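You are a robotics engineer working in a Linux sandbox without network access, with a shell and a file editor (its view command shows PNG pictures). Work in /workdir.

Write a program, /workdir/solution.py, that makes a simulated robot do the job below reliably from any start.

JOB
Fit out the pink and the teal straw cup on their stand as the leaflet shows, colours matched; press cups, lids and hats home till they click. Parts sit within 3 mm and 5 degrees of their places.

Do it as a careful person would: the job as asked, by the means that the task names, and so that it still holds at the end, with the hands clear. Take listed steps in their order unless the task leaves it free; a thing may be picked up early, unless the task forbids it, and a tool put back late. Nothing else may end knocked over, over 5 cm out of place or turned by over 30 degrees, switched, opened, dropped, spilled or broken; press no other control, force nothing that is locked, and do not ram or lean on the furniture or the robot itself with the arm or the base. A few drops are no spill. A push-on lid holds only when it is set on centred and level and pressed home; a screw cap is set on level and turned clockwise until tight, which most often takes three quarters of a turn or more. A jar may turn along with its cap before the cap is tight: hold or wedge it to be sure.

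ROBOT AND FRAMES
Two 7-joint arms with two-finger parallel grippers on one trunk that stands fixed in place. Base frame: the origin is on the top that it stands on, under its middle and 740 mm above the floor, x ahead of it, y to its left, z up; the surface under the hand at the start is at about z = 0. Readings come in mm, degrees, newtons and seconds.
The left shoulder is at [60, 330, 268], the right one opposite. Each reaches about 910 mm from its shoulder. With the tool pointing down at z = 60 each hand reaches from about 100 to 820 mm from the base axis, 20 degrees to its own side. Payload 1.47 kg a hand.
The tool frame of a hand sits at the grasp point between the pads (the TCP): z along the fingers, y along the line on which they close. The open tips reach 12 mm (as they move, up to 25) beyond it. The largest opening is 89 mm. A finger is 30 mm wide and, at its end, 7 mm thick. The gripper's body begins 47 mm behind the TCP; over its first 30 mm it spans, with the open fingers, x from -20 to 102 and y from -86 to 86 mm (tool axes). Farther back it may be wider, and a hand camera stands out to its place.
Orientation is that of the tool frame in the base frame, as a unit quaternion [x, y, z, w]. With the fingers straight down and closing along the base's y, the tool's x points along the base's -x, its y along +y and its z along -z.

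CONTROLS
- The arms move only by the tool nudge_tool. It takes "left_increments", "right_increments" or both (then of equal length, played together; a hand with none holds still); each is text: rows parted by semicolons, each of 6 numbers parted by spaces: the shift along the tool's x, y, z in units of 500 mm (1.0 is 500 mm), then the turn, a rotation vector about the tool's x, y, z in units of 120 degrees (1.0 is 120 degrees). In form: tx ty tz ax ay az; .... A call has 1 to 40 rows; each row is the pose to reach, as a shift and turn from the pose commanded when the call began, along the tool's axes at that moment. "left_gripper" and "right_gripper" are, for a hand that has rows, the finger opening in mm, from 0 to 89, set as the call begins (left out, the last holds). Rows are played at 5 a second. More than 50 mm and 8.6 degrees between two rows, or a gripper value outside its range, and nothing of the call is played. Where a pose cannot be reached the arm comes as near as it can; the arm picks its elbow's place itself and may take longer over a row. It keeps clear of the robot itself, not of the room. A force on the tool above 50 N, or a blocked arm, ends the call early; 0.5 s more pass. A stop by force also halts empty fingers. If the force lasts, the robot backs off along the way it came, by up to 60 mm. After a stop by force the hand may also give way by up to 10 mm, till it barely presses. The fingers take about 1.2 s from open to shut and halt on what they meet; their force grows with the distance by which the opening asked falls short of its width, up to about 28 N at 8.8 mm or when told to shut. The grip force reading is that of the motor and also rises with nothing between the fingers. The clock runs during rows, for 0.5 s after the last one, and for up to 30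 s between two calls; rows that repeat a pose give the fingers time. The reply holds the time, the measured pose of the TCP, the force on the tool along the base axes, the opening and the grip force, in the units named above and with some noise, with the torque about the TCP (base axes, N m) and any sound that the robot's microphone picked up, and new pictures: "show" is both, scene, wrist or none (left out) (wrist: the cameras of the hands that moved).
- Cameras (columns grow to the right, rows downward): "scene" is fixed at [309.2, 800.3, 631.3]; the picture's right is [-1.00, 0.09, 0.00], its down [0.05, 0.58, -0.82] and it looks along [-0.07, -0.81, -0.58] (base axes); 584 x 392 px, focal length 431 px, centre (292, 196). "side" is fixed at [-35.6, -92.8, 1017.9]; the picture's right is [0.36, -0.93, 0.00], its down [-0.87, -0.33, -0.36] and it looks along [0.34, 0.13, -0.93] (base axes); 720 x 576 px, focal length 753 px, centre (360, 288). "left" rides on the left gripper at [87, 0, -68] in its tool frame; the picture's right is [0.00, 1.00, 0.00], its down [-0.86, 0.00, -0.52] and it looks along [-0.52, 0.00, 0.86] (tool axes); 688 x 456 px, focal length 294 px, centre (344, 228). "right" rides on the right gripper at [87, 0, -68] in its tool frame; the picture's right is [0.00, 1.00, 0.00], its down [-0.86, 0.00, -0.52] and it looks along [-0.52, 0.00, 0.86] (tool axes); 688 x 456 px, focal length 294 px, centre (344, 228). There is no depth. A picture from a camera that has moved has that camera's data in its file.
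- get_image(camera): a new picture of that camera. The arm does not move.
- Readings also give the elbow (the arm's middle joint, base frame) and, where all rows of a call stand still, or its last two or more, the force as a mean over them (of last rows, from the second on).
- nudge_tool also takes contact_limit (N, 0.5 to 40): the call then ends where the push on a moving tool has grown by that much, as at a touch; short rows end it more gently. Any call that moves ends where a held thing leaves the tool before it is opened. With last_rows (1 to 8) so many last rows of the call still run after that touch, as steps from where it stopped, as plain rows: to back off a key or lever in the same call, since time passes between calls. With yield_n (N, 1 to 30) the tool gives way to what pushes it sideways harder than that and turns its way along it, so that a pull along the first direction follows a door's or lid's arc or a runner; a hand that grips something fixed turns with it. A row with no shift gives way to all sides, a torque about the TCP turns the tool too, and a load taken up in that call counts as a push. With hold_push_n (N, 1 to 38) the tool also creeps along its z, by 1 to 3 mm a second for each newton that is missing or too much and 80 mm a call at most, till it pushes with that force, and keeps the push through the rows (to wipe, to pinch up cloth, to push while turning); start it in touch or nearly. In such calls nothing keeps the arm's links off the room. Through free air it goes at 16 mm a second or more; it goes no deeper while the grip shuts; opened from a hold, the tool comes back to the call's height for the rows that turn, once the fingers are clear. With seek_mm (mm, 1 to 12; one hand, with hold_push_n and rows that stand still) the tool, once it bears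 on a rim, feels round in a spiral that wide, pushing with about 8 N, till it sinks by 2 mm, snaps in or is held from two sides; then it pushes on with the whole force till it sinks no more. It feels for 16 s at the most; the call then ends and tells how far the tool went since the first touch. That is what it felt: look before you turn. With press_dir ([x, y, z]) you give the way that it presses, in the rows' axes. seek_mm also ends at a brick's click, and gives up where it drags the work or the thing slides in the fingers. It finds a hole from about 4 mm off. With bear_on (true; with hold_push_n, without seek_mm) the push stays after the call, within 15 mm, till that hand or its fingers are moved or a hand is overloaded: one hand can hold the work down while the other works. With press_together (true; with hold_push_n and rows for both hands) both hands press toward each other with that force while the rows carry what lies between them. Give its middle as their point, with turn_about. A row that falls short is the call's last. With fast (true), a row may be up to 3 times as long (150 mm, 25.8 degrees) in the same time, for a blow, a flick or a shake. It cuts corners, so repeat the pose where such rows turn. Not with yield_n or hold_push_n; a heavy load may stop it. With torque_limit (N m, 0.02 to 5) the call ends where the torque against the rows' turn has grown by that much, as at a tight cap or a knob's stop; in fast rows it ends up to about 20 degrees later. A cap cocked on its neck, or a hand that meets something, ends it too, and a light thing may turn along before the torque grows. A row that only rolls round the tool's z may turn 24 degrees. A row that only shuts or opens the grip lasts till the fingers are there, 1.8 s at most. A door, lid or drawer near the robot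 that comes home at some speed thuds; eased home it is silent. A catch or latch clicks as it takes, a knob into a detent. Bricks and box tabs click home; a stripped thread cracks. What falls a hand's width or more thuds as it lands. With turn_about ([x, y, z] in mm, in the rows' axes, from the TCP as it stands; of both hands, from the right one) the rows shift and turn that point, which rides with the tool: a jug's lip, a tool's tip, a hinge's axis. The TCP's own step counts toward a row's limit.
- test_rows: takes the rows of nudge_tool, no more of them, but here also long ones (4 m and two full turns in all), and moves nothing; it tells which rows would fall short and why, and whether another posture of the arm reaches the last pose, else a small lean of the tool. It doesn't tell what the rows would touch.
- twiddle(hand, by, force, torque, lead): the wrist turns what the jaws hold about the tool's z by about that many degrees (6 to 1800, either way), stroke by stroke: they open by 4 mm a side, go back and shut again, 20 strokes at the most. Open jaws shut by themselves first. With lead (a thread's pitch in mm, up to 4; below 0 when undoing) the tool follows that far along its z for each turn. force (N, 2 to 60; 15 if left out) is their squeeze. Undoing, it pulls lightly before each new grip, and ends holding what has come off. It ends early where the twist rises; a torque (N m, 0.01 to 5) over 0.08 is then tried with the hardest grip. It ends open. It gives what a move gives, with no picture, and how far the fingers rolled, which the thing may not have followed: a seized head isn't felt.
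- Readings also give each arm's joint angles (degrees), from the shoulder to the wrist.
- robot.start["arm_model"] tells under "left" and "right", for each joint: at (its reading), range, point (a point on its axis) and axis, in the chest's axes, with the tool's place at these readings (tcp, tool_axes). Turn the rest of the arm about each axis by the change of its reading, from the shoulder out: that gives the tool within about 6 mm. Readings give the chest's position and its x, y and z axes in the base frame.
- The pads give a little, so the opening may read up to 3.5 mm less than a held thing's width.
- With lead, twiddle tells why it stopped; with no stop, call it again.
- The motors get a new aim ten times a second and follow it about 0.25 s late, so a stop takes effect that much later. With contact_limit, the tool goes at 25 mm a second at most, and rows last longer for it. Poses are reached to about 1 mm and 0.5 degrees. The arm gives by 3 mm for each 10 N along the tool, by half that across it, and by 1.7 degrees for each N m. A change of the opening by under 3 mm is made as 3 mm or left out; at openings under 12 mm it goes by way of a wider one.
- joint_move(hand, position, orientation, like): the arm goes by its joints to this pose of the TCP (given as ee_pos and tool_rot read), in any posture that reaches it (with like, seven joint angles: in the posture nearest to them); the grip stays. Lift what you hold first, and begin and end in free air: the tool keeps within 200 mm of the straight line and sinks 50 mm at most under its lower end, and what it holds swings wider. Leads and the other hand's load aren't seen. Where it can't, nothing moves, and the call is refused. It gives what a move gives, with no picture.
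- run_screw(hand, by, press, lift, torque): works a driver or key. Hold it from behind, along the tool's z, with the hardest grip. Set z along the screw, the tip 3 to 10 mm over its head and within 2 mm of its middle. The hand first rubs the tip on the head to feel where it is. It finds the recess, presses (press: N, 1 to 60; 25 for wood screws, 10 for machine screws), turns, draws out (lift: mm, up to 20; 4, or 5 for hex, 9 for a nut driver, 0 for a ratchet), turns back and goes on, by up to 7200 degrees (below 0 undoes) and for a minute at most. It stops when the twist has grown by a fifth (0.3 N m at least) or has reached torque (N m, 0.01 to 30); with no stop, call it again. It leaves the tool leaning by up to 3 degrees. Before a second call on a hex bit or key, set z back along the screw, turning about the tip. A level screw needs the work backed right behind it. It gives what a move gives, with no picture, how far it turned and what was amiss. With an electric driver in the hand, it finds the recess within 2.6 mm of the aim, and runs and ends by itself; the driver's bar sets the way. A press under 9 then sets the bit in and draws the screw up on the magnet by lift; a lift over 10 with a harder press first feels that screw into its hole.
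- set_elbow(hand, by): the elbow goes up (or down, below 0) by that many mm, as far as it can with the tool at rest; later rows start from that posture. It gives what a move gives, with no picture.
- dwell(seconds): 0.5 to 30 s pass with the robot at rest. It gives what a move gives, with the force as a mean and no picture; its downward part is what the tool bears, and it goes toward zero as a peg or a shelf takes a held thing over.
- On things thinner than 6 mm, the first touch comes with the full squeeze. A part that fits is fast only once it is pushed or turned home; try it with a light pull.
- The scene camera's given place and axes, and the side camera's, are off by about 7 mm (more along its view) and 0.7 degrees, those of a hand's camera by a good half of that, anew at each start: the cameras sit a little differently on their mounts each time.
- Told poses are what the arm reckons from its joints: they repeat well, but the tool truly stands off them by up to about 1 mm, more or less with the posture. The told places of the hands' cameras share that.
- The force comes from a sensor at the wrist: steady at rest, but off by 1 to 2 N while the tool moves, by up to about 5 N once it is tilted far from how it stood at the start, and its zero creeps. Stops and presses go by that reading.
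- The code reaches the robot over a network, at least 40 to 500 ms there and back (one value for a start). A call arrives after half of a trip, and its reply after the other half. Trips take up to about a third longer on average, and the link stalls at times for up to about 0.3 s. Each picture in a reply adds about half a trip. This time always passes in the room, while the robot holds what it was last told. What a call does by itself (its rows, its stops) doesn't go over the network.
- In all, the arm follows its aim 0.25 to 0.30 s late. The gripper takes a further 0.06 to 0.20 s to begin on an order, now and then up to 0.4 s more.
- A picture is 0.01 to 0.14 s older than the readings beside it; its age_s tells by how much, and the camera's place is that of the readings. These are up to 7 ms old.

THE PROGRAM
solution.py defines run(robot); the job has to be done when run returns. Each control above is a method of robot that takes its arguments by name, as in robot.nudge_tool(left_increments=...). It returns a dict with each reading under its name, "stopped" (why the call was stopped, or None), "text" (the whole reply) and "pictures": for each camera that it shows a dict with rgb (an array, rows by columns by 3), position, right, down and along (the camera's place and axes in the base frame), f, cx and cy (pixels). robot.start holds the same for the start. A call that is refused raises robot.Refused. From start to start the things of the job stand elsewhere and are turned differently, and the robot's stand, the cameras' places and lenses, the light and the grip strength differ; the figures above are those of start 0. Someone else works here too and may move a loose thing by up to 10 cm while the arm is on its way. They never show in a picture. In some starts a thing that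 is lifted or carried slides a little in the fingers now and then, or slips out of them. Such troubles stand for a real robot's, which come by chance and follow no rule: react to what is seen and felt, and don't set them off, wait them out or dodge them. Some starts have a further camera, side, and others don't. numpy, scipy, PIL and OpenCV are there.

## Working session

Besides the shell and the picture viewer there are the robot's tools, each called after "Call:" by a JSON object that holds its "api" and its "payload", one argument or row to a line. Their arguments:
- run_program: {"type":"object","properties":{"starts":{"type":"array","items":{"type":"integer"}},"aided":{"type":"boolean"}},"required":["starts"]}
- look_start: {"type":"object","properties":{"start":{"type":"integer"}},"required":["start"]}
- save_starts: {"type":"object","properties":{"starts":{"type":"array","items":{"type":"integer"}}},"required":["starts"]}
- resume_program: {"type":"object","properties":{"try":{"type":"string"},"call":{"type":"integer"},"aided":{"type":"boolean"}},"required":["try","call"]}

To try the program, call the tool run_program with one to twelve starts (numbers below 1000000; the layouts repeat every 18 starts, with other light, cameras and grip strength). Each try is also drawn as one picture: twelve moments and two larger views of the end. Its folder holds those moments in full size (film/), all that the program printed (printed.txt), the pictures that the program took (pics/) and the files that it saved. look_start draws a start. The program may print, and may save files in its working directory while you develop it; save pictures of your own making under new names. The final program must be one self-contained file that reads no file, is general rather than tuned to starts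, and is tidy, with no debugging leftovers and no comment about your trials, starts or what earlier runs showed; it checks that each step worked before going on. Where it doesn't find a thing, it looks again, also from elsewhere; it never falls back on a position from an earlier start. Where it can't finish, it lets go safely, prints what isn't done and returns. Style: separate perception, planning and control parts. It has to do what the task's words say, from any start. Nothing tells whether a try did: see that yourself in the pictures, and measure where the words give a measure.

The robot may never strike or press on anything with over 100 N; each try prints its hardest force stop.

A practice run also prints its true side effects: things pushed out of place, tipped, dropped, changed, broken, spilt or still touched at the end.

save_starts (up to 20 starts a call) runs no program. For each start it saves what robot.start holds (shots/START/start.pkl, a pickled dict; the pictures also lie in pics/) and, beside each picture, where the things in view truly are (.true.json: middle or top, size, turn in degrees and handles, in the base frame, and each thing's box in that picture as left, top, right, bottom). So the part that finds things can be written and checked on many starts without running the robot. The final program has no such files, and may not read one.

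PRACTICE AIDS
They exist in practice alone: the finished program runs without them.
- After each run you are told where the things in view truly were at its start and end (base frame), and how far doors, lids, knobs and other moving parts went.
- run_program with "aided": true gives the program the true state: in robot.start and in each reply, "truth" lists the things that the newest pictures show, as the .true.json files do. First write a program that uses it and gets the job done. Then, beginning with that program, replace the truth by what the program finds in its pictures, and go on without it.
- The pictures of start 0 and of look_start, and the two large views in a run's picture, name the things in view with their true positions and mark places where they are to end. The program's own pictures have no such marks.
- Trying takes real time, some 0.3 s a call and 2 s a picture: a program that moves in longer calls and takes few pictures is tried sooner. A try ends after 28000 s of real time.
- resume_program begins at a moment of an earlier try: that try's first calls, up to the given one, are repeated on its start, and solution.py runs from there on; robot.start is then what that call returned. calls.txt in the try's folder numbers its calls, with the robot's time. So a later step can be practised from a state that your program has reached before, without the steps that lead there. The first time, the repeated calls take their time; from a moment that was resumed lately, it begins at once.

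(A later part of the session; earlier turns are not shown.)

Call:
{"api": "run_program", "payload": {
  "starts": [181,183,184,186,189,190,191,194,196],
  "aided": true
}}

```text
start 181: the program ran to its end; ended at 1089 s after 603 calls; force stops 0; side effects: none; picture: runs/028_start181/film.png
truly, at the start (base frame, mm): white cup stand middle [328.0, 26.0, 13.0], turned 4.0 degrees; pink cup boot middle [243.0, -145.0, 21.0], turned -90.0 degrees; pink handle ring middle [413.0, -170.0, 40.0], turned -90.0 degrees; pink straw middle [418.0, -310.0, 91.0], turned -90.0 degrees; snowflake charm middle [238.0, -220.0, 21.0], turned -90.0 degrees; teal cup boot middle [219.0, 193.0, 19.0], turned 80.0 degrees; teal handle ring middle [409.0, 276.0, 40.0], turned -91.0 degrees; teal straw middle [416.0, 416.0, 91.0], turned -91.0 degrees; snowflake charm middle [235.0, 330.0, 21.0], turned -91.0 degrees; pink glitter cup middle [333.0, -295.0, 66.0], turned -90.0 degrees; pink cup lid middle [323.0, -190.0, 17.0], turned -90.0 degrees; pink straw hat middle [288.0, -75.0, 7.0], turned -135.0 degrees; teal glitter cup middle [331.0, 403.0, 66.0], turned -91.0 degrees; teal cup lid middle [320.0, 325.0, 17.0], turned 113.0 degrees; teal straw hat middle [263.0, 177.0, 7.0], turned 40.0 degrees; teal parts board middle [325.0, 328.0, 32.0], turned -91.0 degrees
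truly, at the end (base frame, mm): white cup stand middle [328.0, 26.0, 13.0], turned 4.0 degrees; pink cup boot middle [261.0, 21.0, 29.0], turned -116.0 degrees; pink handle ring middle [261.0, 21.0, 100.0], turned 4.0 degrees; pink straw middle [261.0, 20.0, 113.0], turned -25.0 degrees; snowflake charm middle [262.0, 20.0, 149.0], turned -56.0 degrees; teal cup boot middle [396.0, 32.0, 29.0], turned 86.0 degrees; teal handle ring middle [396.0, 32.0, 100.0], turned -176.0 degrees; teal straw middle [396.0, 34.0, 113.0], turned 174.0 degrees; snowflake charm middle [396.0, 31.0, 149.0], turned 8.0 degrees; pink glitter cup middle [261.0, 21.0, 78.0], turned -24.0 degrees; pink cup lid middle [261.0, 21.0, 136.0], turned -40.0 degrees; pink straw hat middle [288.0, -75.0, 7.0], turned -135.0 degrees; teal glitter cup middle [396.0, 32.0, 78.0], turned -146.0 degrees; teal cup lid middle [396.0, 32.0, 136.0], turned 102.0 degrees; teal straw hat middle [263.0, 177.0, 7.0], turned 40.0 degrees; pink parts board middle [328.0, -220.0, 32.0], turned -90.0 degrees
Stopped: the charm was not found. Not done: teal charm, pink hat, teal hat.

start 183: the program ran to its end; ended at 495 s after 236 calls; force stops 0; side effects: none; picture: runs/028_start183/film.png
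truly, at the start (base frame, mm): white cup stand middle [289.0, 3.0, 13.0], turned 173.0 degrees; pink cup boot middle [243.0, -195.0, 21.0], turned -90.0 degrees; pink handle ring middle [413.0, -220.0, 40.0], turned -90.0 degrees; pink straw middle [418.0, -360.0, 91.0], turned -90.0 degrees; snowflake charm middle [238.0, -270.0, 21.0], turned -90.0 degrees; teal cup boot middle [225.0, 256.0, 21.0], turned -103.0 degrees; teal handle ring middle [320.0, 180.0, 31.0], turned -17.0 degrees; teal straw middle [434.0, 376.0, 91.0], turned -103.0 degrees; snowflake charm middle [238.0, 330.0, 21.0], turned -103.0 degrees; pink glitter cup middle [329.0, -304.0, 35.0], turned -8.0 degrees; pink cup lid middle [329.0, -218.0, 17.0], turned 11.0 degrees; pink straw hat middle [238.0, -345.0, 22.0], turned -90.0 degrees; teal glitter cup middle [322.0, 364.0, 35.0], turned -47.0 degrees; teal cup lid middle [314.0, 281.0, 17.0], turned -103.0 degrees; teal straw hat middle [374.0, 283.0, 15.0], turned -162.0 degrees; leaflet middle [592.0, -103.0, 133.0], turned -84.0 degrees
truly, at the end (base frame, mm): white cup stand middle [289.0, 3.0, 13.0], turned 173.0 degrees; pink cup boot middle [357.0, -5.0, 29.0], turned -111.0 degrees; pink handle ring middle [413.0, -220.0, 40.0], turned -90.0 degrees; pink straw middle [418.0, -360.0, 91.0], turned -90.0 degrees; snowflake charm middle [238.0, -270.0, 21.0], turned -90.0 degrees; teal cup boot middle [222.0, 10.0, 29.0], turned -140.0 degrees; teal handle ring middle [320.0, 180.0, 31.0], turned -17.0 degrees; teal straw middle [434.0, 376.0, 91.0], turned -103.0 degrees; snowflake charm middle [238.0, 330.0, 21.0], turned -103.0 degrees; pink glitter cup middle [335.0, -272.0, 35.0], turned 80.0 degrees; pink cup lid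 middle [329.0, -217.0, 17.0], turned 11.0 degrees; pink straw hat middle [238.0, -345.0, 22.0], turned -90.0 degrees; teal glitter cup middle [322.0, 364.0, 35.0], turned -47.0 degrees; teal cup lid middle [314.0, 281.0, 17.0], turned -103.0 degrees; teal straw hat middle [374.0, 283.0, 15.0], turned -162.0 degrees; pink parts board middle [328.0, -270.0, 32.0], turned -90.0 degrees
Stopped: the cup was not found. Not done: pink cup, teal cup, pink handles, teal handles, pink lid, teal lid, pink straw, teal straw, pink charm, teal charm, pink hat, teal hat.

start 184: the program ran to its end; ended at 1164 s after 698 calls; force stops 0; side effects: none; picture: runs/028_start184/film.png
truly, at the start (base frame, mm): white cup stand middle [286.0, 5.0, 13.0], turned 104.0 degrees; pink cup boot middle [428.0, -166.0, 21.0], turned -73.0 degrees; pink handle ring middle [435.0, -255.0, 21.0], turned -174.0 degrees; pink straw middle [418.0, -360.0, 91.0], turned -90.0 degrees; snowflake charm middle [238.0, -270.0, 21.0], turned -90.0 degrees; teal cup boot middle [244.0, 204.0, 21.0], turned -90.0 degrees; teal handle ring middle [414.0, 229.0, 40.0], turned -90.0 degrees; teal straw middle [419.0, 369.0, 91.0], turned -90.0 degrees; snowflake charm middle [239.0, 279.0, 21.0], turned -90.0 degrees; pink glitter cup middle [333.0, -345.0, 66.0], turned -90.0 degrees; pink cup lid middle [326.0, -274.0, 17.0], turned -90.0 degrees; pink straw hat middle [269.0, -327.0, 15.0], turned -103.0 degrees; teal glitter cup middle [358.0, 356.0, 35.0], turned -108.0 degrees; teal cup lid middle [324.0, 249.0, 17.0], turned -90.0 degrees; teal straw hat middle [239.0, 354.0, 22.0], turned -90.0 degrees; leaflet middle [611.0, 31.0, 133.0], turned -96.0 degrees
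truly, at the end (base frame, mm): white cup stand middle [286.0, 5.0, 13.0], turned 104.0 degrees; pink cup boot middle [303.0, -61.0, 29.0], turned -49.0 degrees; pink handle ring middle [303.0, -61.0, 100.0], turned 104.0 degrees; pink straw middle [303.0, -62.0, 113.0], turned -46.0 degrees; snowflake charm middle [303.0, -61.0, 149.0], turned 104.0 degrees; teal cup boot middle [269.0, 70.0, 29.0], turned -90.0 degrees; teal handle ring middle [269.0, 71.0, 100.0], turned -76.0 degrees; teal straw middle [270.0, 70.0, 113.0], turned -140.0 degrees; snowflake charm middle [269.0, 70.0, 149.0], turned 104.0 degrees; pink glitter cup middle [303.0, -61.0, 78.0], turned -45.0 degrees; pink cup lid middle [303.0, -61.0, 136.0], turned -46.0 degrees; pink straw hat middle [303.0, -61.0, 199.0], turned -54.0 degrees; teal glitter cup middle [269.0, 70.0, 78.0], turned 10.0 degrees; teal cup lid middle [269.0, 70.0, 136.0], turned -136.0 degrees; teal straw hat middle [269.0, 70.0, 199.0], turned -51.0 degrees; pink parts board middle [328.0, -270.0, 32.0], turned -90.0 degrees

start 186: the program ran to its end; ended at 1287 s after 589 calls; force stops 0; side effects: none; picture: runs/028_start186/film.png
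truly, at the start (base frame, mm): white cup stand middle [327.0, -56.0, 13.0], turned 176.0 degrees; pink cup boot middle [243.0, -195.0, 21.0], turned -90.0 degrees; pink handle ring middle [413.0, -220.0, 40.0], turned -90.0 degrees; pink straw middle [418.0, -360.0, 91.0], turned -90.0 degrees; snowflake charm middle [238.0, -270.0, 21.0], turned -90.0 degrees; teal cup boot middle [258.0, 152.0, 20.0], turned -54.0 degrees; teal handle ring middle [378.0, 161.0, 31.0], turned 17.0 degrees; teal straw middle [383.0, 385.0, 91.0], turned -85.0 degrees; snowflake charm middle [211.0, 280.0, 21.0], turned -85.0 degrees; pink glitter cup middle [333.0, -345.0, 66.0], turned -90.0 degrees; pink cup lid middle [332.0, -219.0, 17.0], turned 119.0 degrees; pink straw hat middle [400.0, -316.0, 16.0], turned 106.0 degrees; teal glitter cup middle [287.0, 335.0, 35.0], turned -69.0 degrees; teal cup lid middle [299.0, 257.0, 17.0], turned -85.0 degrees; teal straw hat middle [397.0, 332.0, 15.0], turned 23.0 degrees; pink parts board middle [328.0, -270.0, 32.0], turned -90.0 degrees
truly, at the end (base frame, mm): white cup stand middle [327.0, -56.0, 13.0], turned 176.0 degrees; pink cup boot middle [394.0, -61.0, 29.0], turned -78.0 degrees; pink handle ring middle [394.0, -61.0, 100.0], turned -3.0 degrees; pink straw middle [394.0, -61.0, 113.0], turned -32.0 degrees; snowflake charm middle [395.0, -61.0, 149.0], turned 176.0 degrees; teal cup boot middle [259.0, -51.0, 29.0], turned -94.0 degrees; teal handle ring middle [259.0, -51.0, 100.0], turned -4.0 degrees; teal straw middle [259.0, -50.0, 113.0], turned -165.0 degrees; snowflake charm middle [258.0, -51.0, 149.0], turned 116.0 degrees; pink glitter cup middle [394.0, -61.0, 78.0], turned -48.0 degrees; pink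 cup lid middle [394.0, -61.0, 136.0], turned 161.0 degrees; pink straw hat middle [394.0, -61.0, 199.0], turned -42.0 degrees; teal glitter cup middle [259.0, -51.0, 78.0], turned 55.0 degrees; teal cup lid middle [259.0, -51.0, 136.0], turned -104.0 degrees; teal straw hat middle [258.0, -51.0, 199.0], turned 46.0 degrees; pink parts board middle [328.0, -270.0, 32.0], turned -90.0 degrees

start 189: the program ran to its end; ended at 1258 s after 677 calls; force stops 0; side effects: none; picture: runs/028_start189/film.png
truly, at the start (base frame, mm): white cup stand middle [361.0, 59.0, 13.0], turned 91.0 degrees; pink cup boot middle [254.0, -141.0, 21.0], turned -92.0 degrees; pink handle ring middle [423.0, -171.0, 40.0], turned -92.0 degrees; pink straw middle [424.0, -311.0, 91.0], turned -92.0 degrees; snowflake charm middle [247.0, -216.0, 21.0], turned -92.0 degrees; teal cup boot middle [346.0, 335.0, 21.0], turned 179.0 degrees; teal handle ring middle [420.0, 280.0, 40.0], turned -94.0 degrees; teal straw middle [434.0, 419.0, 91.0], turned -94.0 degrees; snowflake charm middle [249.0, 341.0, 21.0], turned -94.0 degrees; pink glitter cup middle [340.0, -294.0, 66.0], turned -92.0 degrees; pink cup lid middle [339.0, -163.0, 17.0], turned 75.0 degrees; pink straw hat middle [319.0, -234.0, 16.0], turned 59.0 degrees; teal glitter cup middle [348.0, 410.0, 66.0], turned -94.0 degrees; teal cup lid middle [323.0, 237.0, 17.0], turned 166.0 degrees; teal straw hat middle [211.0, 236.0, 15.0], turned 164.0 degrees; pink parts board middle [337.0, -219.0, 32.0], turned -92.0 degrees
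truly, at the end (base frame, mm): white cup stand middle [361.0, 59.0, 13.0], turned 91.0 degrees; pink cup boot middle [363.0, -10.0, 29.0], turned -135.0 degrees; pink handle ring middle [364.0, -10.0, 100.0], turned -89.0 degrees; pink straw middle [364.0, -10.0, 113.0], turned -43.0 degrees; snowflake charm middle [363.0, -10.0, 149.0], turned 32.0 degrees; teal cup boot middle [360.0, 126.0, 29.0], turned -153.0 degrees; teal handle ring middle [361.0, 126.0, 100.0], turned -89.0 degrees; teal straw middle [361.0, 126.0, 113.0], turned -137.0 degrees; snowflake charm middle [361.0, 125.0, 149.0], turned -148.0 degrees; pink glitter cup middle [363.0, -10.0, 78.0], turned -30.0 degrees; pink cup lid middle [363.0, -10.0, 136.0], turned 107.0 degrees; pink straw hat middle [364.0, -10.0, 199.0], turned -35.0 degrees; teal glitter cup middle [360.0, 126.0, 78.0], turned -139.0 degrees; teal cup lid middle [360.0, 126.0, 136.0], turned 152.0 degrees; teal straw hat middle [361.0, 126.0, 199.0], turned 39.0 degrees; pink parts board middle [337.0, -218.0, 32.0], turned -92.0 degrees

start 190: the program ran to its end; ended at 1126 s after 591 calls; force stops 0; side effects: none; picture: runs/028_start190/film.png
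truly, at the start (base frame, mm): white cup stand middle [323.0, 103.0, 13.0], turned -166.0 degrees; pink cup boot middle [253.0, -101.0, 21.0], turned -91.0 degrees; pink handle ring middle [423.0, -129.0, 40.0], turned -91.0 degrees; pink straw middle [425.0, -269.0, 91.0], turned -91.0 degrees; snowflake charm middle [247.0, -176.0, 21.0], turned -91.0 degrees; teal cup boot middle [217.0, 258.0, 21.0], turned 177.0 degrees; teal handle ring middle [417.0, 328.0, 40.0], turned -83.0 degrees; teal straw middle [405.0, 467.0, 91.0], turned -83.0 degrees; snowflake charm middle [237.0, 357.0, 21.0], turned -83.0 degrees; pink glitter cup middle [230.0, -253.0, 35.0], turned 15.0 degrees; pink cup lid middle [339.0, -179.0, 17.0], turned -55.0 degrees; pink straw hat middle [344.0, -37.0, 7.0], turned 95.0 degrees; teal glitter cup middle [323.0, 442.0, 66.0], turned -83.0 degrees; teal cup lid middle [309.0, 249.0, 17.0], turned -28.0 degrees; teal straw hat middle [218.0, 397.0, 15.0], turned -100.0 degrees; leaflet middle [588.0, 44.0, 133.0], turned -89.0 degrees
truly, at the end (base frame, mm): white cup stand middle [323.0, 103.0, 13.0], turned -166.0 degrees; pink cup boot middle [388.0, 121.0, 29.0], turned 164.0 degrees; pink handle ring middle [388.0, 120.0, 100.0], turned 15.0 degrees; pink straw middle [388.0, 121.0, 113.0], turned -25.0 degrees; snowflake charm middle [389.0, 121.0, 149.0], turned -46.0 degrees; teal cup boot middle [257.0, 87.0, 29.0], turned 161.0 degrees; teal handle ring middle [257.0, 86.0, 100.0], turned -176.0 degrees; teal straw middle [256.0, 87.0, 113.0], turned -159.0 degrees; snowflake charm middle [257.0, 87.0, 149.0], turned 14.0 degrees; pink glitter cup middle [388.0, 121.0, 78.0], turned -119.0 degrees; pink cup lid middle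 [388.0, 121.0, 136.0], turned -1.0 degrees; pink straw hat middle [388.0, 121.0, 199.0], turned 179.0 degrees; teal glitter cup middle [257.0, 87.0, 78.0], turned -158.0 degrees; teal cup lid middle [257.0, 87.0, 136.0], turned -59.0 degrees; teal straw hat middle [257.0, 87.0, 199.0], turned 64.0 degrees; teal parts board middle [327.0, 367.0, 32.0], turned -83.0 degrees

start 191: the program ran to its end; ended at 1088 s after 611 calls; force stops 0; side effects: none; picture: runs/028_start191/film.png
truly, at the start (base frame, mm): white cup stand middle [274.0, 20.0, 13.0], turned 18.0 degrees; pink cup boot middle [233.0, -188.0, 21.0], turned 145.0 degrees; pink handle ring middle [419.0, -225.0, 40.0], turned -92.0 degrees; pink straw middle [418.0, -365.0, 91.0], turned -92.0 degrees; snowflake charm middle [242.0, -268.0, 21.0], turned -92.0 degrees; teal cup boot middle [259.0, 198.0, 21.0], turned -90.0 degrees; teal handle ring middle [429.0, 223.0, 40.0], turned -90.0 degrees; teal straw middle [435.0, 363.0, 91.0], turned -90.0 degrees; snowflake charm middle [254.0, 273.0, 21.0], turned -90.0 degrees; pink glitter cup middle [333.0, -347.0, 66.0], turned -92.0 degrees; pink cup lid middle [336.0, -219.0, 17.0], turned 10.0 degrees; pink straw hat middle [298.0, -136.0, 11.0], turned 128.0 degrees; teal glitter cup middle [253.0, 339.0, 35.0], turned -47.0 degrees; teal cup lid middle [335.0, 214.0, 17.0], turned -94.0 degrees; teal straw hat middle [439.0, 333.0, 15.0], turned -14.0 degrees; pink parts board middle [331.0, -272.0, 32.0], turned -92.0 degrees
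truly, at the end (base frame, mm): white cup stand middle [274.0, 20.0, 13.0], turned 18.0 degrees; pink cup boot middle [209.0, -3.0, 29.0], turned 133.0 degrees; pink handle ring middle [210.0, -2.0, 100.0], turned 17.0 degrees; pink straw middle [209.0, -2.0, 113.0], turned -12.0 degrees; snowflake charm middle [209.0, -2.0, 149.0], turned 79.0 degrees; teal cup boot middle [339.0, 41.0, 29.0], turned -101.0 degrees; teal handle ring middle [340.0, 41.0, 100.0], turned -161.0 degrees; teal straw middle [339.0, 42.0, 113.0], turned -147.0 degrees; snowflake charm middle [340.0, 42.0, 149.0], turned 139.0 degrees; pink glitter cup middle [209.0, -3.0, 78.0], turned -46.0 degrees; pink cup lid middle [209.0, -3.0, 136.0], turned 52.0 degrees; pink straw hat middle [209.0, -2.0, 199.0], turned -7.0 degrees; teal glitter cup middle [339.0, 41.0, 78.0], turned 66.0 degrees; teal cup lid middle [339.0, 41.0, 136.0], turned -118.0 degrees; teal straw hat middle [339.0, 42.0, 199.0], turned -93.0 degrees; pink parts board middle [331.0, -272.0, 32.0], turned -92.0 degrees

start 194: the program ran to its end; ended at 1172 s after 596 calls; force stops 0; side effects: sc charm1 on the floor; picture: runs/028_start194/film.png
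truly, at the start (base frame, mm): white cup stand middle [227.0, -34.0, 13.0], turned -21.0 degrees; pink cup boot middle [179.0, -184.0, 19.0], turned -147.0 degrees; pink handle ring middle [352.0, -262.0, 40.0], turned -88.0 degrees; pink straw middle [362.0, -402.0, 91.0], turned -88.0 degrees; snowflake charm middle [179.0, -319.0, 21.0], turned -88.0 degrees; teal cup boot middle [201.0, 130.0, 21.0], turned 43.0 degrees; teal handle ring middle [378.0, 174.0, 40.0], turned -89.0 degrees; teal straw middle [381.0, 314.0, 91.0], turned -89.0 degrees; snowflake charm middle [202.0, 222.0, 21.0], turned -89.0 degrees; pink glitter cup middle [277.0, -390.0, 66.0], turned -88.0 degrees; pink cup lid middle [271.0, -256.0, 17.0], turned 7.0 degrees; pink straw hat middle [333.0, -395.0, 15.0], turned -67.0 degrees; teal glitter cup middle [296.0, 298.0, 66.0], turned -89.0 degrees; teal cup lid middle [297.0, 192.0, 17.0], turned 1.0 degrees; teal straw hat middle [201.0, 297.0, 22.0], turned -89.0 degrees; leaflet middle [574.0, -84.0, 133.0], turned -87.0 degrees
truly, at the end (base frame, mm): white cup stand middle [227.0, -34.0, 13.0], turned -21.0 degrees; pink cup boot middle [164.0, -10.0, 29.0], turned -155.0 degrees; pink handle ring middle [164.0, -11.0, 100.0], turned -21.0 degrees; pink straw middle [165.0, -11.0, 113.0], turned -18.0 degrees; snowflake charm middle [165.0, -10.0, 149.0], turned -21.0 degrees; teal cup boot middle [289.0, -58.0, 29.0], turned 68.0 degrees; teal handle ring middle [289.0, -58.0, 100.0], turned 159.0 degrees; teal straw middle [289.0, -58.0, 113.0], turned -155.0 degrees; snowflake charm middle [661.0, 697.0, -721.0], turned 25.0 degrees; pink glitter cup middle [164.0, -10.0, 78.0], turned -63.0 degrees; pink cup lid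 middle [164.0, -10.0, 136.0], turned 121.0 degrees; pink straw hat middle [333.0, -395.0, 15.0], turned -67.0 degrees; teal glitter cup middle [289.0, -58.0, 78.0], turned 171.0 degrees; teal cup lid middle [289.0, -58.0, 136.0], turned -65.0 degrees; teal straw hat middle [201.0, 297.0, 22.0], turned -89.0 degrees; pink parts board middle [269.0, -315.0, 32.0], turned -88.0 degrees
Stopped: the charm was not found. Not done: teal charm, pink hat, teal hat.

start 196: the program ran to its end; ended at 1348 s after 725 calls; force stops 0; side effects: none; picture: runs/028_start196/film.png
truly, at the start (base frame, mm): white cup stand middle [302.0, 54.0, 13.0], turned -65.0 degrees; pink cup boot middle [238.0, -153.0, 21.0], turned -100.0 degrees; pink handle ring middle [402.0, -206.0, 40.0], turned -100.0 degrees; pink straw middle [383.0, -345.0, 91.0], turned -100.0 degrees; snowflake charm middle [221.0, -226.0, 21.0], turned -100.0 degrees; teal cup boot middle [243.0, 255.0, 21.0], turned -90.0 degrees; teal handle ring middle [413.0, 280.0, 40.0], turned -90.0 degrees; teal straw middle [418.0, 420.0, 91.0], turned -90.0 degrees; snowflake charm middle [238.0, 330.0, 21.0], turned -90.0 degrees; pink glitter cup middle [313.0, -292.0, 35.0], turned -7.0 degrees; pink cup lid middle [309.0, -211.0, 17.0], turned -100.0 degrees; pink straw hat middle [208.0, -300.0, 22.0], turned -100.0 degrees; teal glitter cup middle [333.0, 405.0, 66.0], turned -90.0 degrees; teal cup lid middle [323.0, 300.0, 17.0], turned -90.0 degrees; teal straw hat middle [180.0, 396.0, 7.0], turned 153.0 degrees; teal parts board middle [328.0, 330.0, 32.0], turned -90.0 degrees
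truly, at the end (base frame, mm): white cup stand middle [302.0, 54.0, 13.0], turned -65.0 degrees; pink cup boot middle [274.0, 115.0, 29.0], turned -106.0 degrees; pink handle ring middle [274.0, 115.0, 100.0], turned -65.0 degrees; pink straw middle [273.0, 115.0, 113.0], turned -36.0 degrees; snowflake charm middle [275.0, 116.0, 149.0], turned 54.0 degrees; teal cup boot middle [330.0, -8.0, 29.0], turned -126.0 degrees; teal handle ring middle [331.0, -8.0, 100.0], turned 115.0 degrees; teal straw middle [330.0, -7.0, 113.0], turned -155.0 degrees; snowflake charm middle [330.0, -8.0, 149.0], turned -5.0 degrees; pink glitter cup middle [274.0, 115.0, 78.0], turned -108.0 degrees; pink cup lid middle [274.0, 115.0, 136.0], turned -31.0 degrees; pink straw hat middle [274.0, 117.0, 199.0], turned 53.0 degrees; teal glitter cup middle [330.0, -8.0, 78.0], turned -155.0 degrees; teal cup lid middle [330.0, -8.0, 136.0], turned -125.0 degrees; teal straw hat middle [330.0, -8.0, 199.0], turned -103.0 degrees; pink parts board middle [309.0, -241.0, 32.0], turned -100.0 degrees
```

```bash
cd /workdir; for s in 181 183 184 186 189 190 191 194 196; do echo "== $s"; grep -E 'TROUBLE|REGRASP|no way|lean [-0-9.]+ [-0-9.]+ true|END' runs/028_start$s/dev.txt | cut -c1-170; done
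```

```text
== 181
#476 REFUSED joint_move left [579.0, 177.0, 329.0] [-38.0, -22.0, 47.0, 135.0, -75.0, 2.0, 46.0] from [-56.4, -35.4, 36.8, 151.2, -156.6, -60.5, 52.0] it found no way the
#478 REFUSED joint_move left [579.0, 177.0, 329.0] [-38.0, -22.0, 47.0, 135.0, -75.0, 2.0, 46.0] from [-46.9, -28.6, 41.8, 143.5, -115.0, -29.0, 48.5] it found no way the
#492 TROUBLE Mishap('the charm slipped out of the fingers')
#493 no way: no route
#493 no way: no route
#493 no way: no route
#493 no way: no route
#493 no way: no route
#493 no way: no route
#493 no way: no route
#603 END cpu 269
== 183
#123 TROUBLE Mishap('the cup is not where it was')
#236 END cpu 165
== 184
#180 REFUSED joint_move left [549.0, 58.0, 313.0] [0.0, -10.0, 30.0, 131.0, 84.0, 15.0, -21.0] from [0.8, -19.9, 30.2, 137.1, 139.5, -61.4, -76.2] it found no way there; 
#182 REFUSED joint_move left [549.0, 58.0, 313.0] [0.0, -10.0, 30.0, 131.0, 84.0, 15.0, -21.0] from [0.7, -14.8, 29.8, 133.9, 111.6, -23.2, -48.3] it found no way there; 
#376 TROUBLE Mishap('the straw has moved')
#461 REFUSED joint_move right [443.0, -10.0, 334.0] [71.0, -26.0, -26.0, 143.0, 77.0, 6.0, 77.0] from [66.8, -31.6, -24.0, 152.9, 155.8, -56.7, 89.2] it found no way ther
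#463 REFUSED joint_move right [443.0, -10.0, 334.0] [71.0, -26.0, -26.0, 143.0, 77.0, 6.0, 77.0] from [67.1, -28.3, -24.0, 147.5, 117.8, -24.5, 81.5] it found no way ther
#501 REFUSED joint_move left [426.0, 26.0, 335.0] [70.0, -32.0, -25.0, 147.0, 75.0, 5.0, 94.0] from [63.8, -32.1, -23.6, 153.2, 155.7, -56.7, 87.1] it found no way there;
#503 REFUSED joint_move left [426.0, 26.0, 335.0] [70.0, -32.0, -25.0, 147.0, 75.0, 5.0, 94.0] from [66.7, -31.7, -24.4, 149.9, 116.3, -25.9, 89.1] it found no way there;
#539 REFUSED joint_move right [311.0, -84.0, 211.0] [4.0, -10.0, -0.0, 154.0, 73.0, 84.0, -144.0] from [9.5, -34.5, -23.3, 153.5, 6.1, 81.4, 40.0] it found no way there; 
#561 lean -0.5 1.6 true [303.0, -61.0, 199.0] t1 y-54.0 true [303.0, -61.0, 136.0] t0 y-46.0
#577 lean -0.5 -0.1 true [303.0, -61.0, 199.0] t0 y-54.0 true [303.0, -61.0, 136.0] t0 y-46.0
#595 REFUSED joint_move left [491.0, 138.0, 337.0] [44.0, -30.0, -13.0, 147.0, 82.0, 3.0, 105.0] from [41.2, -30.3, -26.2, 151.9, 155.3, -58.7, 106.8] it found no way the
#597 REFUSED joint_move left [491.0, 138.0, 337.0] [44.0, -30.0, -13.0, 147.0, 82.0, 3.0, 105.0] from [40.1, -29.3, -18.0, 148.9, 121.4, -27.0, 103.0] it found no way the
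#630 TROUBLE Mishap('the hat is not seen at its place')
#655 TROUBLE Mishap('the hat is not where it was')
#671 REFUSED joint_move left [466.0, 57.0, 225.0] [60.0, -14.0, -33.0, 145.0, 106.0, 28.0, -40.0] from [85.5, -24.5, -33.4, 144.8, 147.3, -49.1, -113.7] it found no way t
#694 lean 0.1 -0.0 true [269.0, 70.0, 199.0] t1 y-51.0 true [269.0, 70.0, 136.0] t0 y-136.0
#698 END cpu 306
== 186
#447 REFUSED joint_move right [525.0, -110.0, 322.0] [-10.0, -21.0, 27.0, 140.0, -78.0, -1.0, 56.0] from [-31.7, -27.6, 26.3, 150.5, -156.7, -58.2, 68.7] it found no way 
#449 REFUSED joint_move right [525.0, -110.0, 322.0] [-10.0, -21.0, 27.0, 140.0, -78.0, -1.0, 56.0] from [-21.5, -24.6, 27.3, 145.7, -116.3, -29.5, 61.7] it found no way 
#487 REFUSED joint_move left [443.0, 13.0, 334.0] [49.0, -22.0, -2.0, 142.0, 88.0, 2.0, 94.0] from [40.1, -33.1, -4.3, 155.5, 168.1, -55.4, 77.9] it found no way there; n
#489 REFUSED joint_move left [443.0, 13.0, 334.0] [49.0, -22.0, -2.0, 142.0, 88.0, 2.0, 94.0] from [44.3, -27.2, -3.2, 148.0, 129.4, -26.6, 84.4] it found no way there; n
#548 lean 0.0 0.6 true [395.0, -61.0, 199.0] t0 y-42.0 true [394.0, -61.0, 136.0] t0 y161.0
#587 lean -0.6 0.2 true [258.0, -51.0, 199.0] t1 y46.0 true [259.0, -51.0, 136.0] t0 y-104.0
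#589 END cpu 301
== 189
#90 === GRASP <boott [346.9, 334.9, 22.9] t174.9 h-89> REGRASP cost 10.1 w59.6 open78 lean 64/120 grip [2.4, -0.0, 9.2] cpu 115
#112 REFUSED joint_move left [406.0, -54.0, 213.0] [52.0, -6.0, -3.0, 139.0, 50.0, 14.0, -19.0] from [49.8, 2.1, -4.9, 150.0, 102.7, -66.2, -31.0] it found no way there; 
#129 TROUBLE Mishap('the boot has moved')
#176 TROUBLE Mishap('the cup has moved')
#608 lean -2.1 2.4 true [361.0, -9.0, 199.0] t2 y-37.0 true [363.0, -10.0, 136.0] t0 y107.0
#626 lean -0.9 -0.3 true [364.0, -10.0, 199.0] t0 y-35.0 true [363.0, -10.0, 136.0] t0 y107.0
#643 REFUSED joint_move left [510.0, 184.0, 344.0] [3.0, -27.0, 4.0, 144.0, -96.0, -4.0, 81.0] from [3.8, -34.7, 5.8, 155.8, -158.6, -52.8, 107.8] it found no way there; 
#645 REFUSED joint_move left [510.0, 184.0, 344.0] [3.0, -27.0, 4.0, 144.0, -96.0, -4.0, 81.0] from [0.3, -30.8, 6.9, 150.1, -125.1, -29.9, 92.2] it found no way there; n
#648 REFUSED joint_move left [534.0, 365.0, 320.0] [2.0, -19.0, 2.0, 132.0, -34.0, 45.0, 54.0] from [4.3, -27.3, 2.6, 144.6, -92.1, -3.7, 76.5] it found no way there; not
#674 lean 0.3 -0.4 true [361.0, 126.0, 199.0] t0 y39.0 true [360.0, 126.0, 136.0] t0 y152.0
#677 END cpu 326
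== 190
#106 TROUBLE Mishap('the cup has moved')
#122 REFUSED joint_move right [382.0, 108.0, 263.0] [3.0, -2.0, 40.0, 147.0, -32.0, -28.0, 22.0] from [-6.6, -28.5, 23.8, 131.6, 11.1, 62.0, 17.9] it found no way there; 
#480 REFUSED joint_move left [524.0, 214.0, 349.0] [-22.0, -35.0, 31.0, 147.0, -71.0, 5.0, 52.0] from [-63.2, -33.5, 36.2, 150.5, -157.7, -59.5, 53.3] it found no way the
#482 REFUSED joint_move left [524.0, 214.0, 349.0] [-22.0, -35.0, 31.0, 147.0, -71.0, 5.0, 52.0] from [-44.1, -34.5, 34.6, 148.6, -113.4, -28.1, 51.9] it found no way the
#542 lean 0.2 0.1 true [388.0, 120.0, 199.0] t0 y179.0 true [388.0, 121.0, 136.0] t0 y-1.0
#565 REFUSED joint_move left [619.0, 242.0, 323.0] [-22.0, -9.0, 30.0, 129.0, 104.0, 19.0, 15.0] from [-21.1, -4.2, 32.1, 133.7, 129.6, -32.2, -2.0] it found no way there
#589 lean -0.8 -0.1 true [257.0, 87.0, 199.0] t0 y64.0 true [257.0, 87.0, 136.0] t0 y-59.0
#591 END cpu 300
== 191
#175 REFUSED joint_move left [512.0, 125.0, 243.0] [23.0, -12.0, 10.0, 142.0, 92.0, 0.0, -7.0] from [22.7, -12.8, 21.4, 145.4, 133.9, -65.9, -72.3] it found no way there;
#177 REFUSED joint_move left [512.0, 125.0, 243.0] [23.0, -12.0, 10.0, 142.0, 92.0, 0.0, -7.0] from [22.6, -12.2, 16.0, 143.5, 113.4, -32.8, -40.3] it found no way there;
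#180 REFUSED joint_move left [344.0, 51.0, 214.0] [24.0, -11.0, -1.0, 138.0, 49.0, 67.0, 59.0] from [22.8, -11.9, 10.4, 142.1, 91.1, 0.7, -5.9] it found no way there; not
#455 REFUSED joint_move right [405.0, 9.0, 333.0] [63.0, -26.0, -11.0, 145.0, 83.0, 4.0, 94.0] from [64.5, -29.6, -22.6, 151.8, 157.1, -56.1, 89.8] it found no way there;
#457 REFUSED joint_move right [405.0, 9.0, 333.0] [63.0, -26.0, -11.0, 145.0, 83.0, 4.0, 94.0] from [62.8, -27.8, -16.2, 148.6, 120.0, -26.0, 92.1] it found no way there;
#494 REFUSED joint_move left [472.0, 39.0, 328.0] [70.0, -24.0, -28.0, 142.0, 76.0, 1.0, 107.0] from [68.4, -29.5, -28.2, 150.6, 154.1, -56.3, 87.9] it found no way there
#496 REFUSED joint_move left [472.0, 39.0, 328.0] [70.0, -24.0, -28.0, 142.0, 76.0, 1.0, 107.0] from [67.8, -26.3, -27.1, 145.6, 117.3, -27.0, 94.9] it found no way there
#555 lean -1.1 0.5 true [209.0, -2.0, 199.0] t0 y-7.0 true [209.0, -3.0, 136.0] t0 y52.0
#566 TROUBLE Mishap('the hat has moved')
#608 lean -1.0 -0.1 true [339.0, 42.0, 199.0] t0 y-93.0 true [339.0, 41.0, 136.0] t0 y-118.0
#611 END cpu 323
== 194
#477 REFUSED joint_move left [447.0, -49.0, 328.0] [-10.0, -21.0, 47.0, 135.0, -75.0, 2.0, 33.0] from [-18.2, -34.1, 36.7, 150.5, -157.1, -60.0, 32.5] it found no way the
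#479 REFUSED joint_move left [447.0, -49.0, 328.0] [-10.0, -21.0, 47.0, 135.0, -75.0, 2.0, 33.0] from [-13.0, -27.3, 41.3, 143.0, -115.8, -28.3, 32.2] it found no way the
#482 TROUBLE Mishap('the left arm was stopped: stopped (left hand): the held thing left the tool; the commanded pose is now the measured one')
#596 END cpu 326
== 196
#120 TROUBLE Mishap('the cup is not where it was')
#299 TROUBLE Mishap('the handles does not sit right')
#326 TROUBLE Mishap('the handles is not seen where it was')
#562 REFUSED joint_move left [560.0, 144.0, 335.0] [-32.0, -24.0, 46.0, 137.0, -72.0, 3.0, 105.0] from [-56.2, -34.5, 37.2, 150.7, -156.8, -60.3, 113.7] it found no way t
#564 REFUSED joint_move left [560.0, 144.0, 335.0] [-32.0, -24.0, 46.0, 137.0, -72.0, 3.0, 105.0] from [-44.7, -29.6, 42.1, 143.9, -113.7, -29.0, 108.7] it found no way t
#640 lean -1.5 -0.0 true [274.0, 117.0, 199.0] t1 y53.0 true [274.0, 115.0, 136.0] t0 y-31.0
#656 REFUSED joint_move left [354.0, -2.0, 223.0] [-16.0, 34.0, 61.0, 98.0, 8.0, 91.0, 56.0] from [-141.1, 37.9, 95.3, 142.7, -5.7, 103.5, -142.5] it found no way there; 
#678 lean 2.9 1.2 true [333.0, -7.0, 199.0] t2 y-102.0 true [330.0, -8.0, 136.0] t0 y-125.0
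#695 lean -0.9 2.2 true [330.0, -7.0, 199.0] t0 y-104.0 true [330.0, -8.0, 136.0] t0 y-125.0
#709 lean -2.5 -0.0 true [330.0, -8.0, 199.0] t0 y-103.0 true [330.0, -8.0, 136.0] t0 y-125.0
#725 END cpu 401
```

```bash
cd /workdir; for s in 181 194; do echo == $s; n=$(grep -n 'GRASP <charm' runs/028_start$s/dev.txt | sed -n 2p | cut -d: -f1); sed -n "$n,+32p" runs/028_start$s/dev.txt | cut -c1-230; done
```

```text
== 181
#457 === GRASP <charm [232.9, 328.3, 21.3] t0.1 h29>  cost 8.6 w37.9 open56 lean 0/0 grip [0.0, -0.0, 27.0] cpu 222
#465 still <charm [232.9, 328.3, 21.3] t0.1 h29> <charm [234.6, 330.5, 21.3] t0.1 h29> [0.74/215]
#468 still <charm [234.6, 330.5, 21.3] t0.1 h29> <charm [234.6, 330.5, 21.3] t0.1 h29> [0.74/275]
#468 still <charm [234.6, 330.5, 21.3] t0.1 h29> <charm [234.6, 330.6, 21.2] t0.1 h29> [0.74/491]
#476 REFUSED joint_move left [579.0, 177.0, 329.0] [-38.0, -22.0, 47.0, 135.0, -75.0, 2.0, 46.0] from [-56.4, -35.4, 36.8, 151.2, -156.6, -60.5, 52.0] it found no way there; nothing
#478 REFUSED joint_move left [579.0, 177.0, 329.0] [-38.0, -22.0, 47.0, 135.0, -75.0, 2.0, 46.0] from [-46.9, -28.6, 41.8, 143.5, -115.0, -29.0, 48.5] it found no way there; nothing
#483 held [0.3, -0.5, 0.01, 0.14, 0.54, -0.31] [0.43/296] true [398.0, 32.0, 217.0] t0 y4.0
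#483 still <stand [327.5, 27.2, 12.5] t0.0 h5> <stand [326.2, 26.5, 12.2] t0.0 h4> [0.65/326]
#489 held [1.56, -0.25, 0.59, -0.15, -0.41, 0.14] [0.42/325] true [398.0, 32.0, 217.0] t0 y4.0
#489 lineup <charm [398.0, 31.3, 217.8] t0.0 h124> true [398.0, 32.0, 217.0] t0 y4.0 [0.42/321] [0.64/733] [0.51/461] [0.72/77] <strawt [395.6, 30.8, 112.7] t0.5 h-70> true [395.0, 32.0, 113.0] t0 y-175.0
#492 TROUBLE Mishap('the charm slipped out of the fingers')
#493 no way: no route
#493 no way: no route
#493 no way: no route
#493 no way: no route
#493 no way: no route
#493 no way: no route
#493 no way: no route
#521 still <stand [327.9, 25.6, 12.2] t0.0 h5> <stand [328.6, 26.3, 12.4] t0.0 h5> [0.69/989]
#521 still <hatp [289.4, -74.0, 7.1] t107.2 h8> <hatp [288.9, -74.1, 7.5] t108.9 h5> [0.63/137]
#521 still <hatt [261.2, 176.2, 6.8] t105.9 h-177> <hatt [263.3, 176.2, 7.5] t108.7 h-176> [0.59/150]
#521 search [('charm', None)]
#547 still <stand [328.6, 26.3, 12.4] t0.0 h5> <stand [328.3, 26.8, 12.2] t0.0 h4> [0.70/935]
#547 still <hatp [288.9, -74.1, 7.5] t108.9 h5> <hatp [288.6, -73.7, 7.5] t110.3 h3> [0.62/139]
#547 still <hatt [263.3, 176.2, 7.5] t108.7 h-176> <hatt [262.9, 176.2, 7.7] t109.8 h-174> [0.57/153]
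#547 search [('charm', None)]
#576 still <stand [328.3, 26.8, 12.2] t0.0 h4> <stand [328.3, 26.7, 12.2] t0.0 h5> [0.73/875]
#576 still <hatp [288.6, -73.7, 7.5] t110.3 h3> <hatp [288.6, -73.6, 7.7] t111.0 h4> [0.58/158]
#576 still <hatt [262.9, 176.2, 7.7] t109.8 h-174> <hatt [263.3, 176.4, 8.0] t110.9 h-175> [0.56/151]
#576 search [('charm', None)]
#602 still <stand [328.3, 26.7, 12.2] t0.0 h5> <stand [328.5, 26.5, 12.1] t0.0 h5> [0.71/925]
#602 still <hatp [288.6, -73.6, 7.7] t111.0 h4> <hatp [288.7, -73.9, 7.5] t111.7 h3> [0.61/147]
#602 still <hatt [263.3, 176.4, 8.0] t110.9 h-175> <hatt [263.1, 175.8, 8.2] t111.5 h-174> [0.57/156]
== 194
#459 === GRASP <charm [201.8, 221.0, 21.0] t0.1 h31>  cost 8.6 w37.9 open56 lean 0/0 grip [0.0, -0.0, 27.0] cpu 301
#466 still <charm [201.8, 221.0, 21.0] t0.1 h31> <charm [202.8, 221.4, 21.0] t0.1 h31> [0.59/216]
#466 still <hatt [201.3, 296.2, 23.0] t0.0 h-3> <hatt [201.1, 296.0, 23.0] t0.0 h-3> [0.43/73]
#469 still <charm [202.8, 221.4, 21.0] t0.1 h31> <charm [202.5, 221.8, 21.2] t0.0 h31> [0.65/273]
#469 still <charm [202.5, 221.8, 21.2] t0.0 h31> <charm [202.5, 221.6, 21.4] t0.1 h31> [0.62/489]
#477 REFUSED joint_move left [447.0, -49.0, 328.0] [-10.0, -21.0, 47.0, 135.0, -75.0, 2.0, 33.0] from [-18.2, -34.1, 36.7, 150.5, -157.1, -60.0, 32.5] it found no way there; nothing
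#479 REFUSED joint_move left [447.0, -49.0, 328.0] [-10.0, -21.0, 47.0, 135.0, -75.0, 2.0, 33.0] from [-13.0, -27.3, 41.3, 143.0, -115.8, -28.3, 32.2] it found no way there; nothing
#482 TROUBLE Mishap('the left arm was stopped: stopped (left hand): the held thing left the tool; the commanded pose is now the measured one')
#514 still <stand [226.4, -33.5, 12.5] t0.0 h-21> <stand [226.6, -34.1, 12.2] t0.0 h-21> [0.61/971]
#514 still <hatp [331.9, -393.7, 14.8] t108.1 h75> <hatp [333.1, -394.7, 14.8] t108.3 h76> [0.72/105]
#514 still <hatt [201.1, 296.0, 23.0] t0.0 h-3> <hatt [201.0, 297.8, 23.2] t0.0 h-3> [0.37/163]
#514 search [('charm', None)]
#540 still <stand [226.6, -34.1, 12.2] t0.0 h-21> <stand [226.4, -33.9, 11.9] t0.0 h-21> [0.73/965]
#540 still <hatp [333.1, -394.7, 14.8] t108.3 h76> <hatp [332.5, -395.6, 14.8] t109.9 h72> [0.68/149]
#540 still <hatt [201.0, 297.8, 23.2] t0.0 h-3> <hatt [200.9, 296.4, 23.2] t0.0 h-3> [0.45/144]
#540 search [('charm', None)]
#569 still <stand [226.4, -33.9, 11.9] t0.0 h-21> <stand [226.8, -33.9, 11.9] t0.0 h-21> [0.64/972]
#569 still <hatp [332.5, -395.6, 14.8] t109.9 h72> <hatp [333.1, -395.1, 14.8] t109.7 h75> [0.74/118]
#569 still <hatt [200.9, 296.4, 23.2] t0.0 h-3> <hatt [200.9, 297.4, 23.4] t0.0 h-3> [0.37/155]
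#569 search [('charm', None)]
#595 still <stand [226.8, -33.9, 11.9] t0.0 h-21> <stand [226.5, -33.9, 11.7] t0.0 h-21> [0.72/952]
#595 still <hatp [333.1, -395.1, 14.8] t109.7 h75> <hatp [332.4, -395.4, 14.6] t110.2 h72> [0.68/145]
#595 still <hatt [200.9, 297.4, 23.4] t0.0 h-3> <hatt [200.1, 296.9, 23.5] t0.0 h-3> [0.37/150]
#595 search [('charm', None)]
#596 END cpu 326
```

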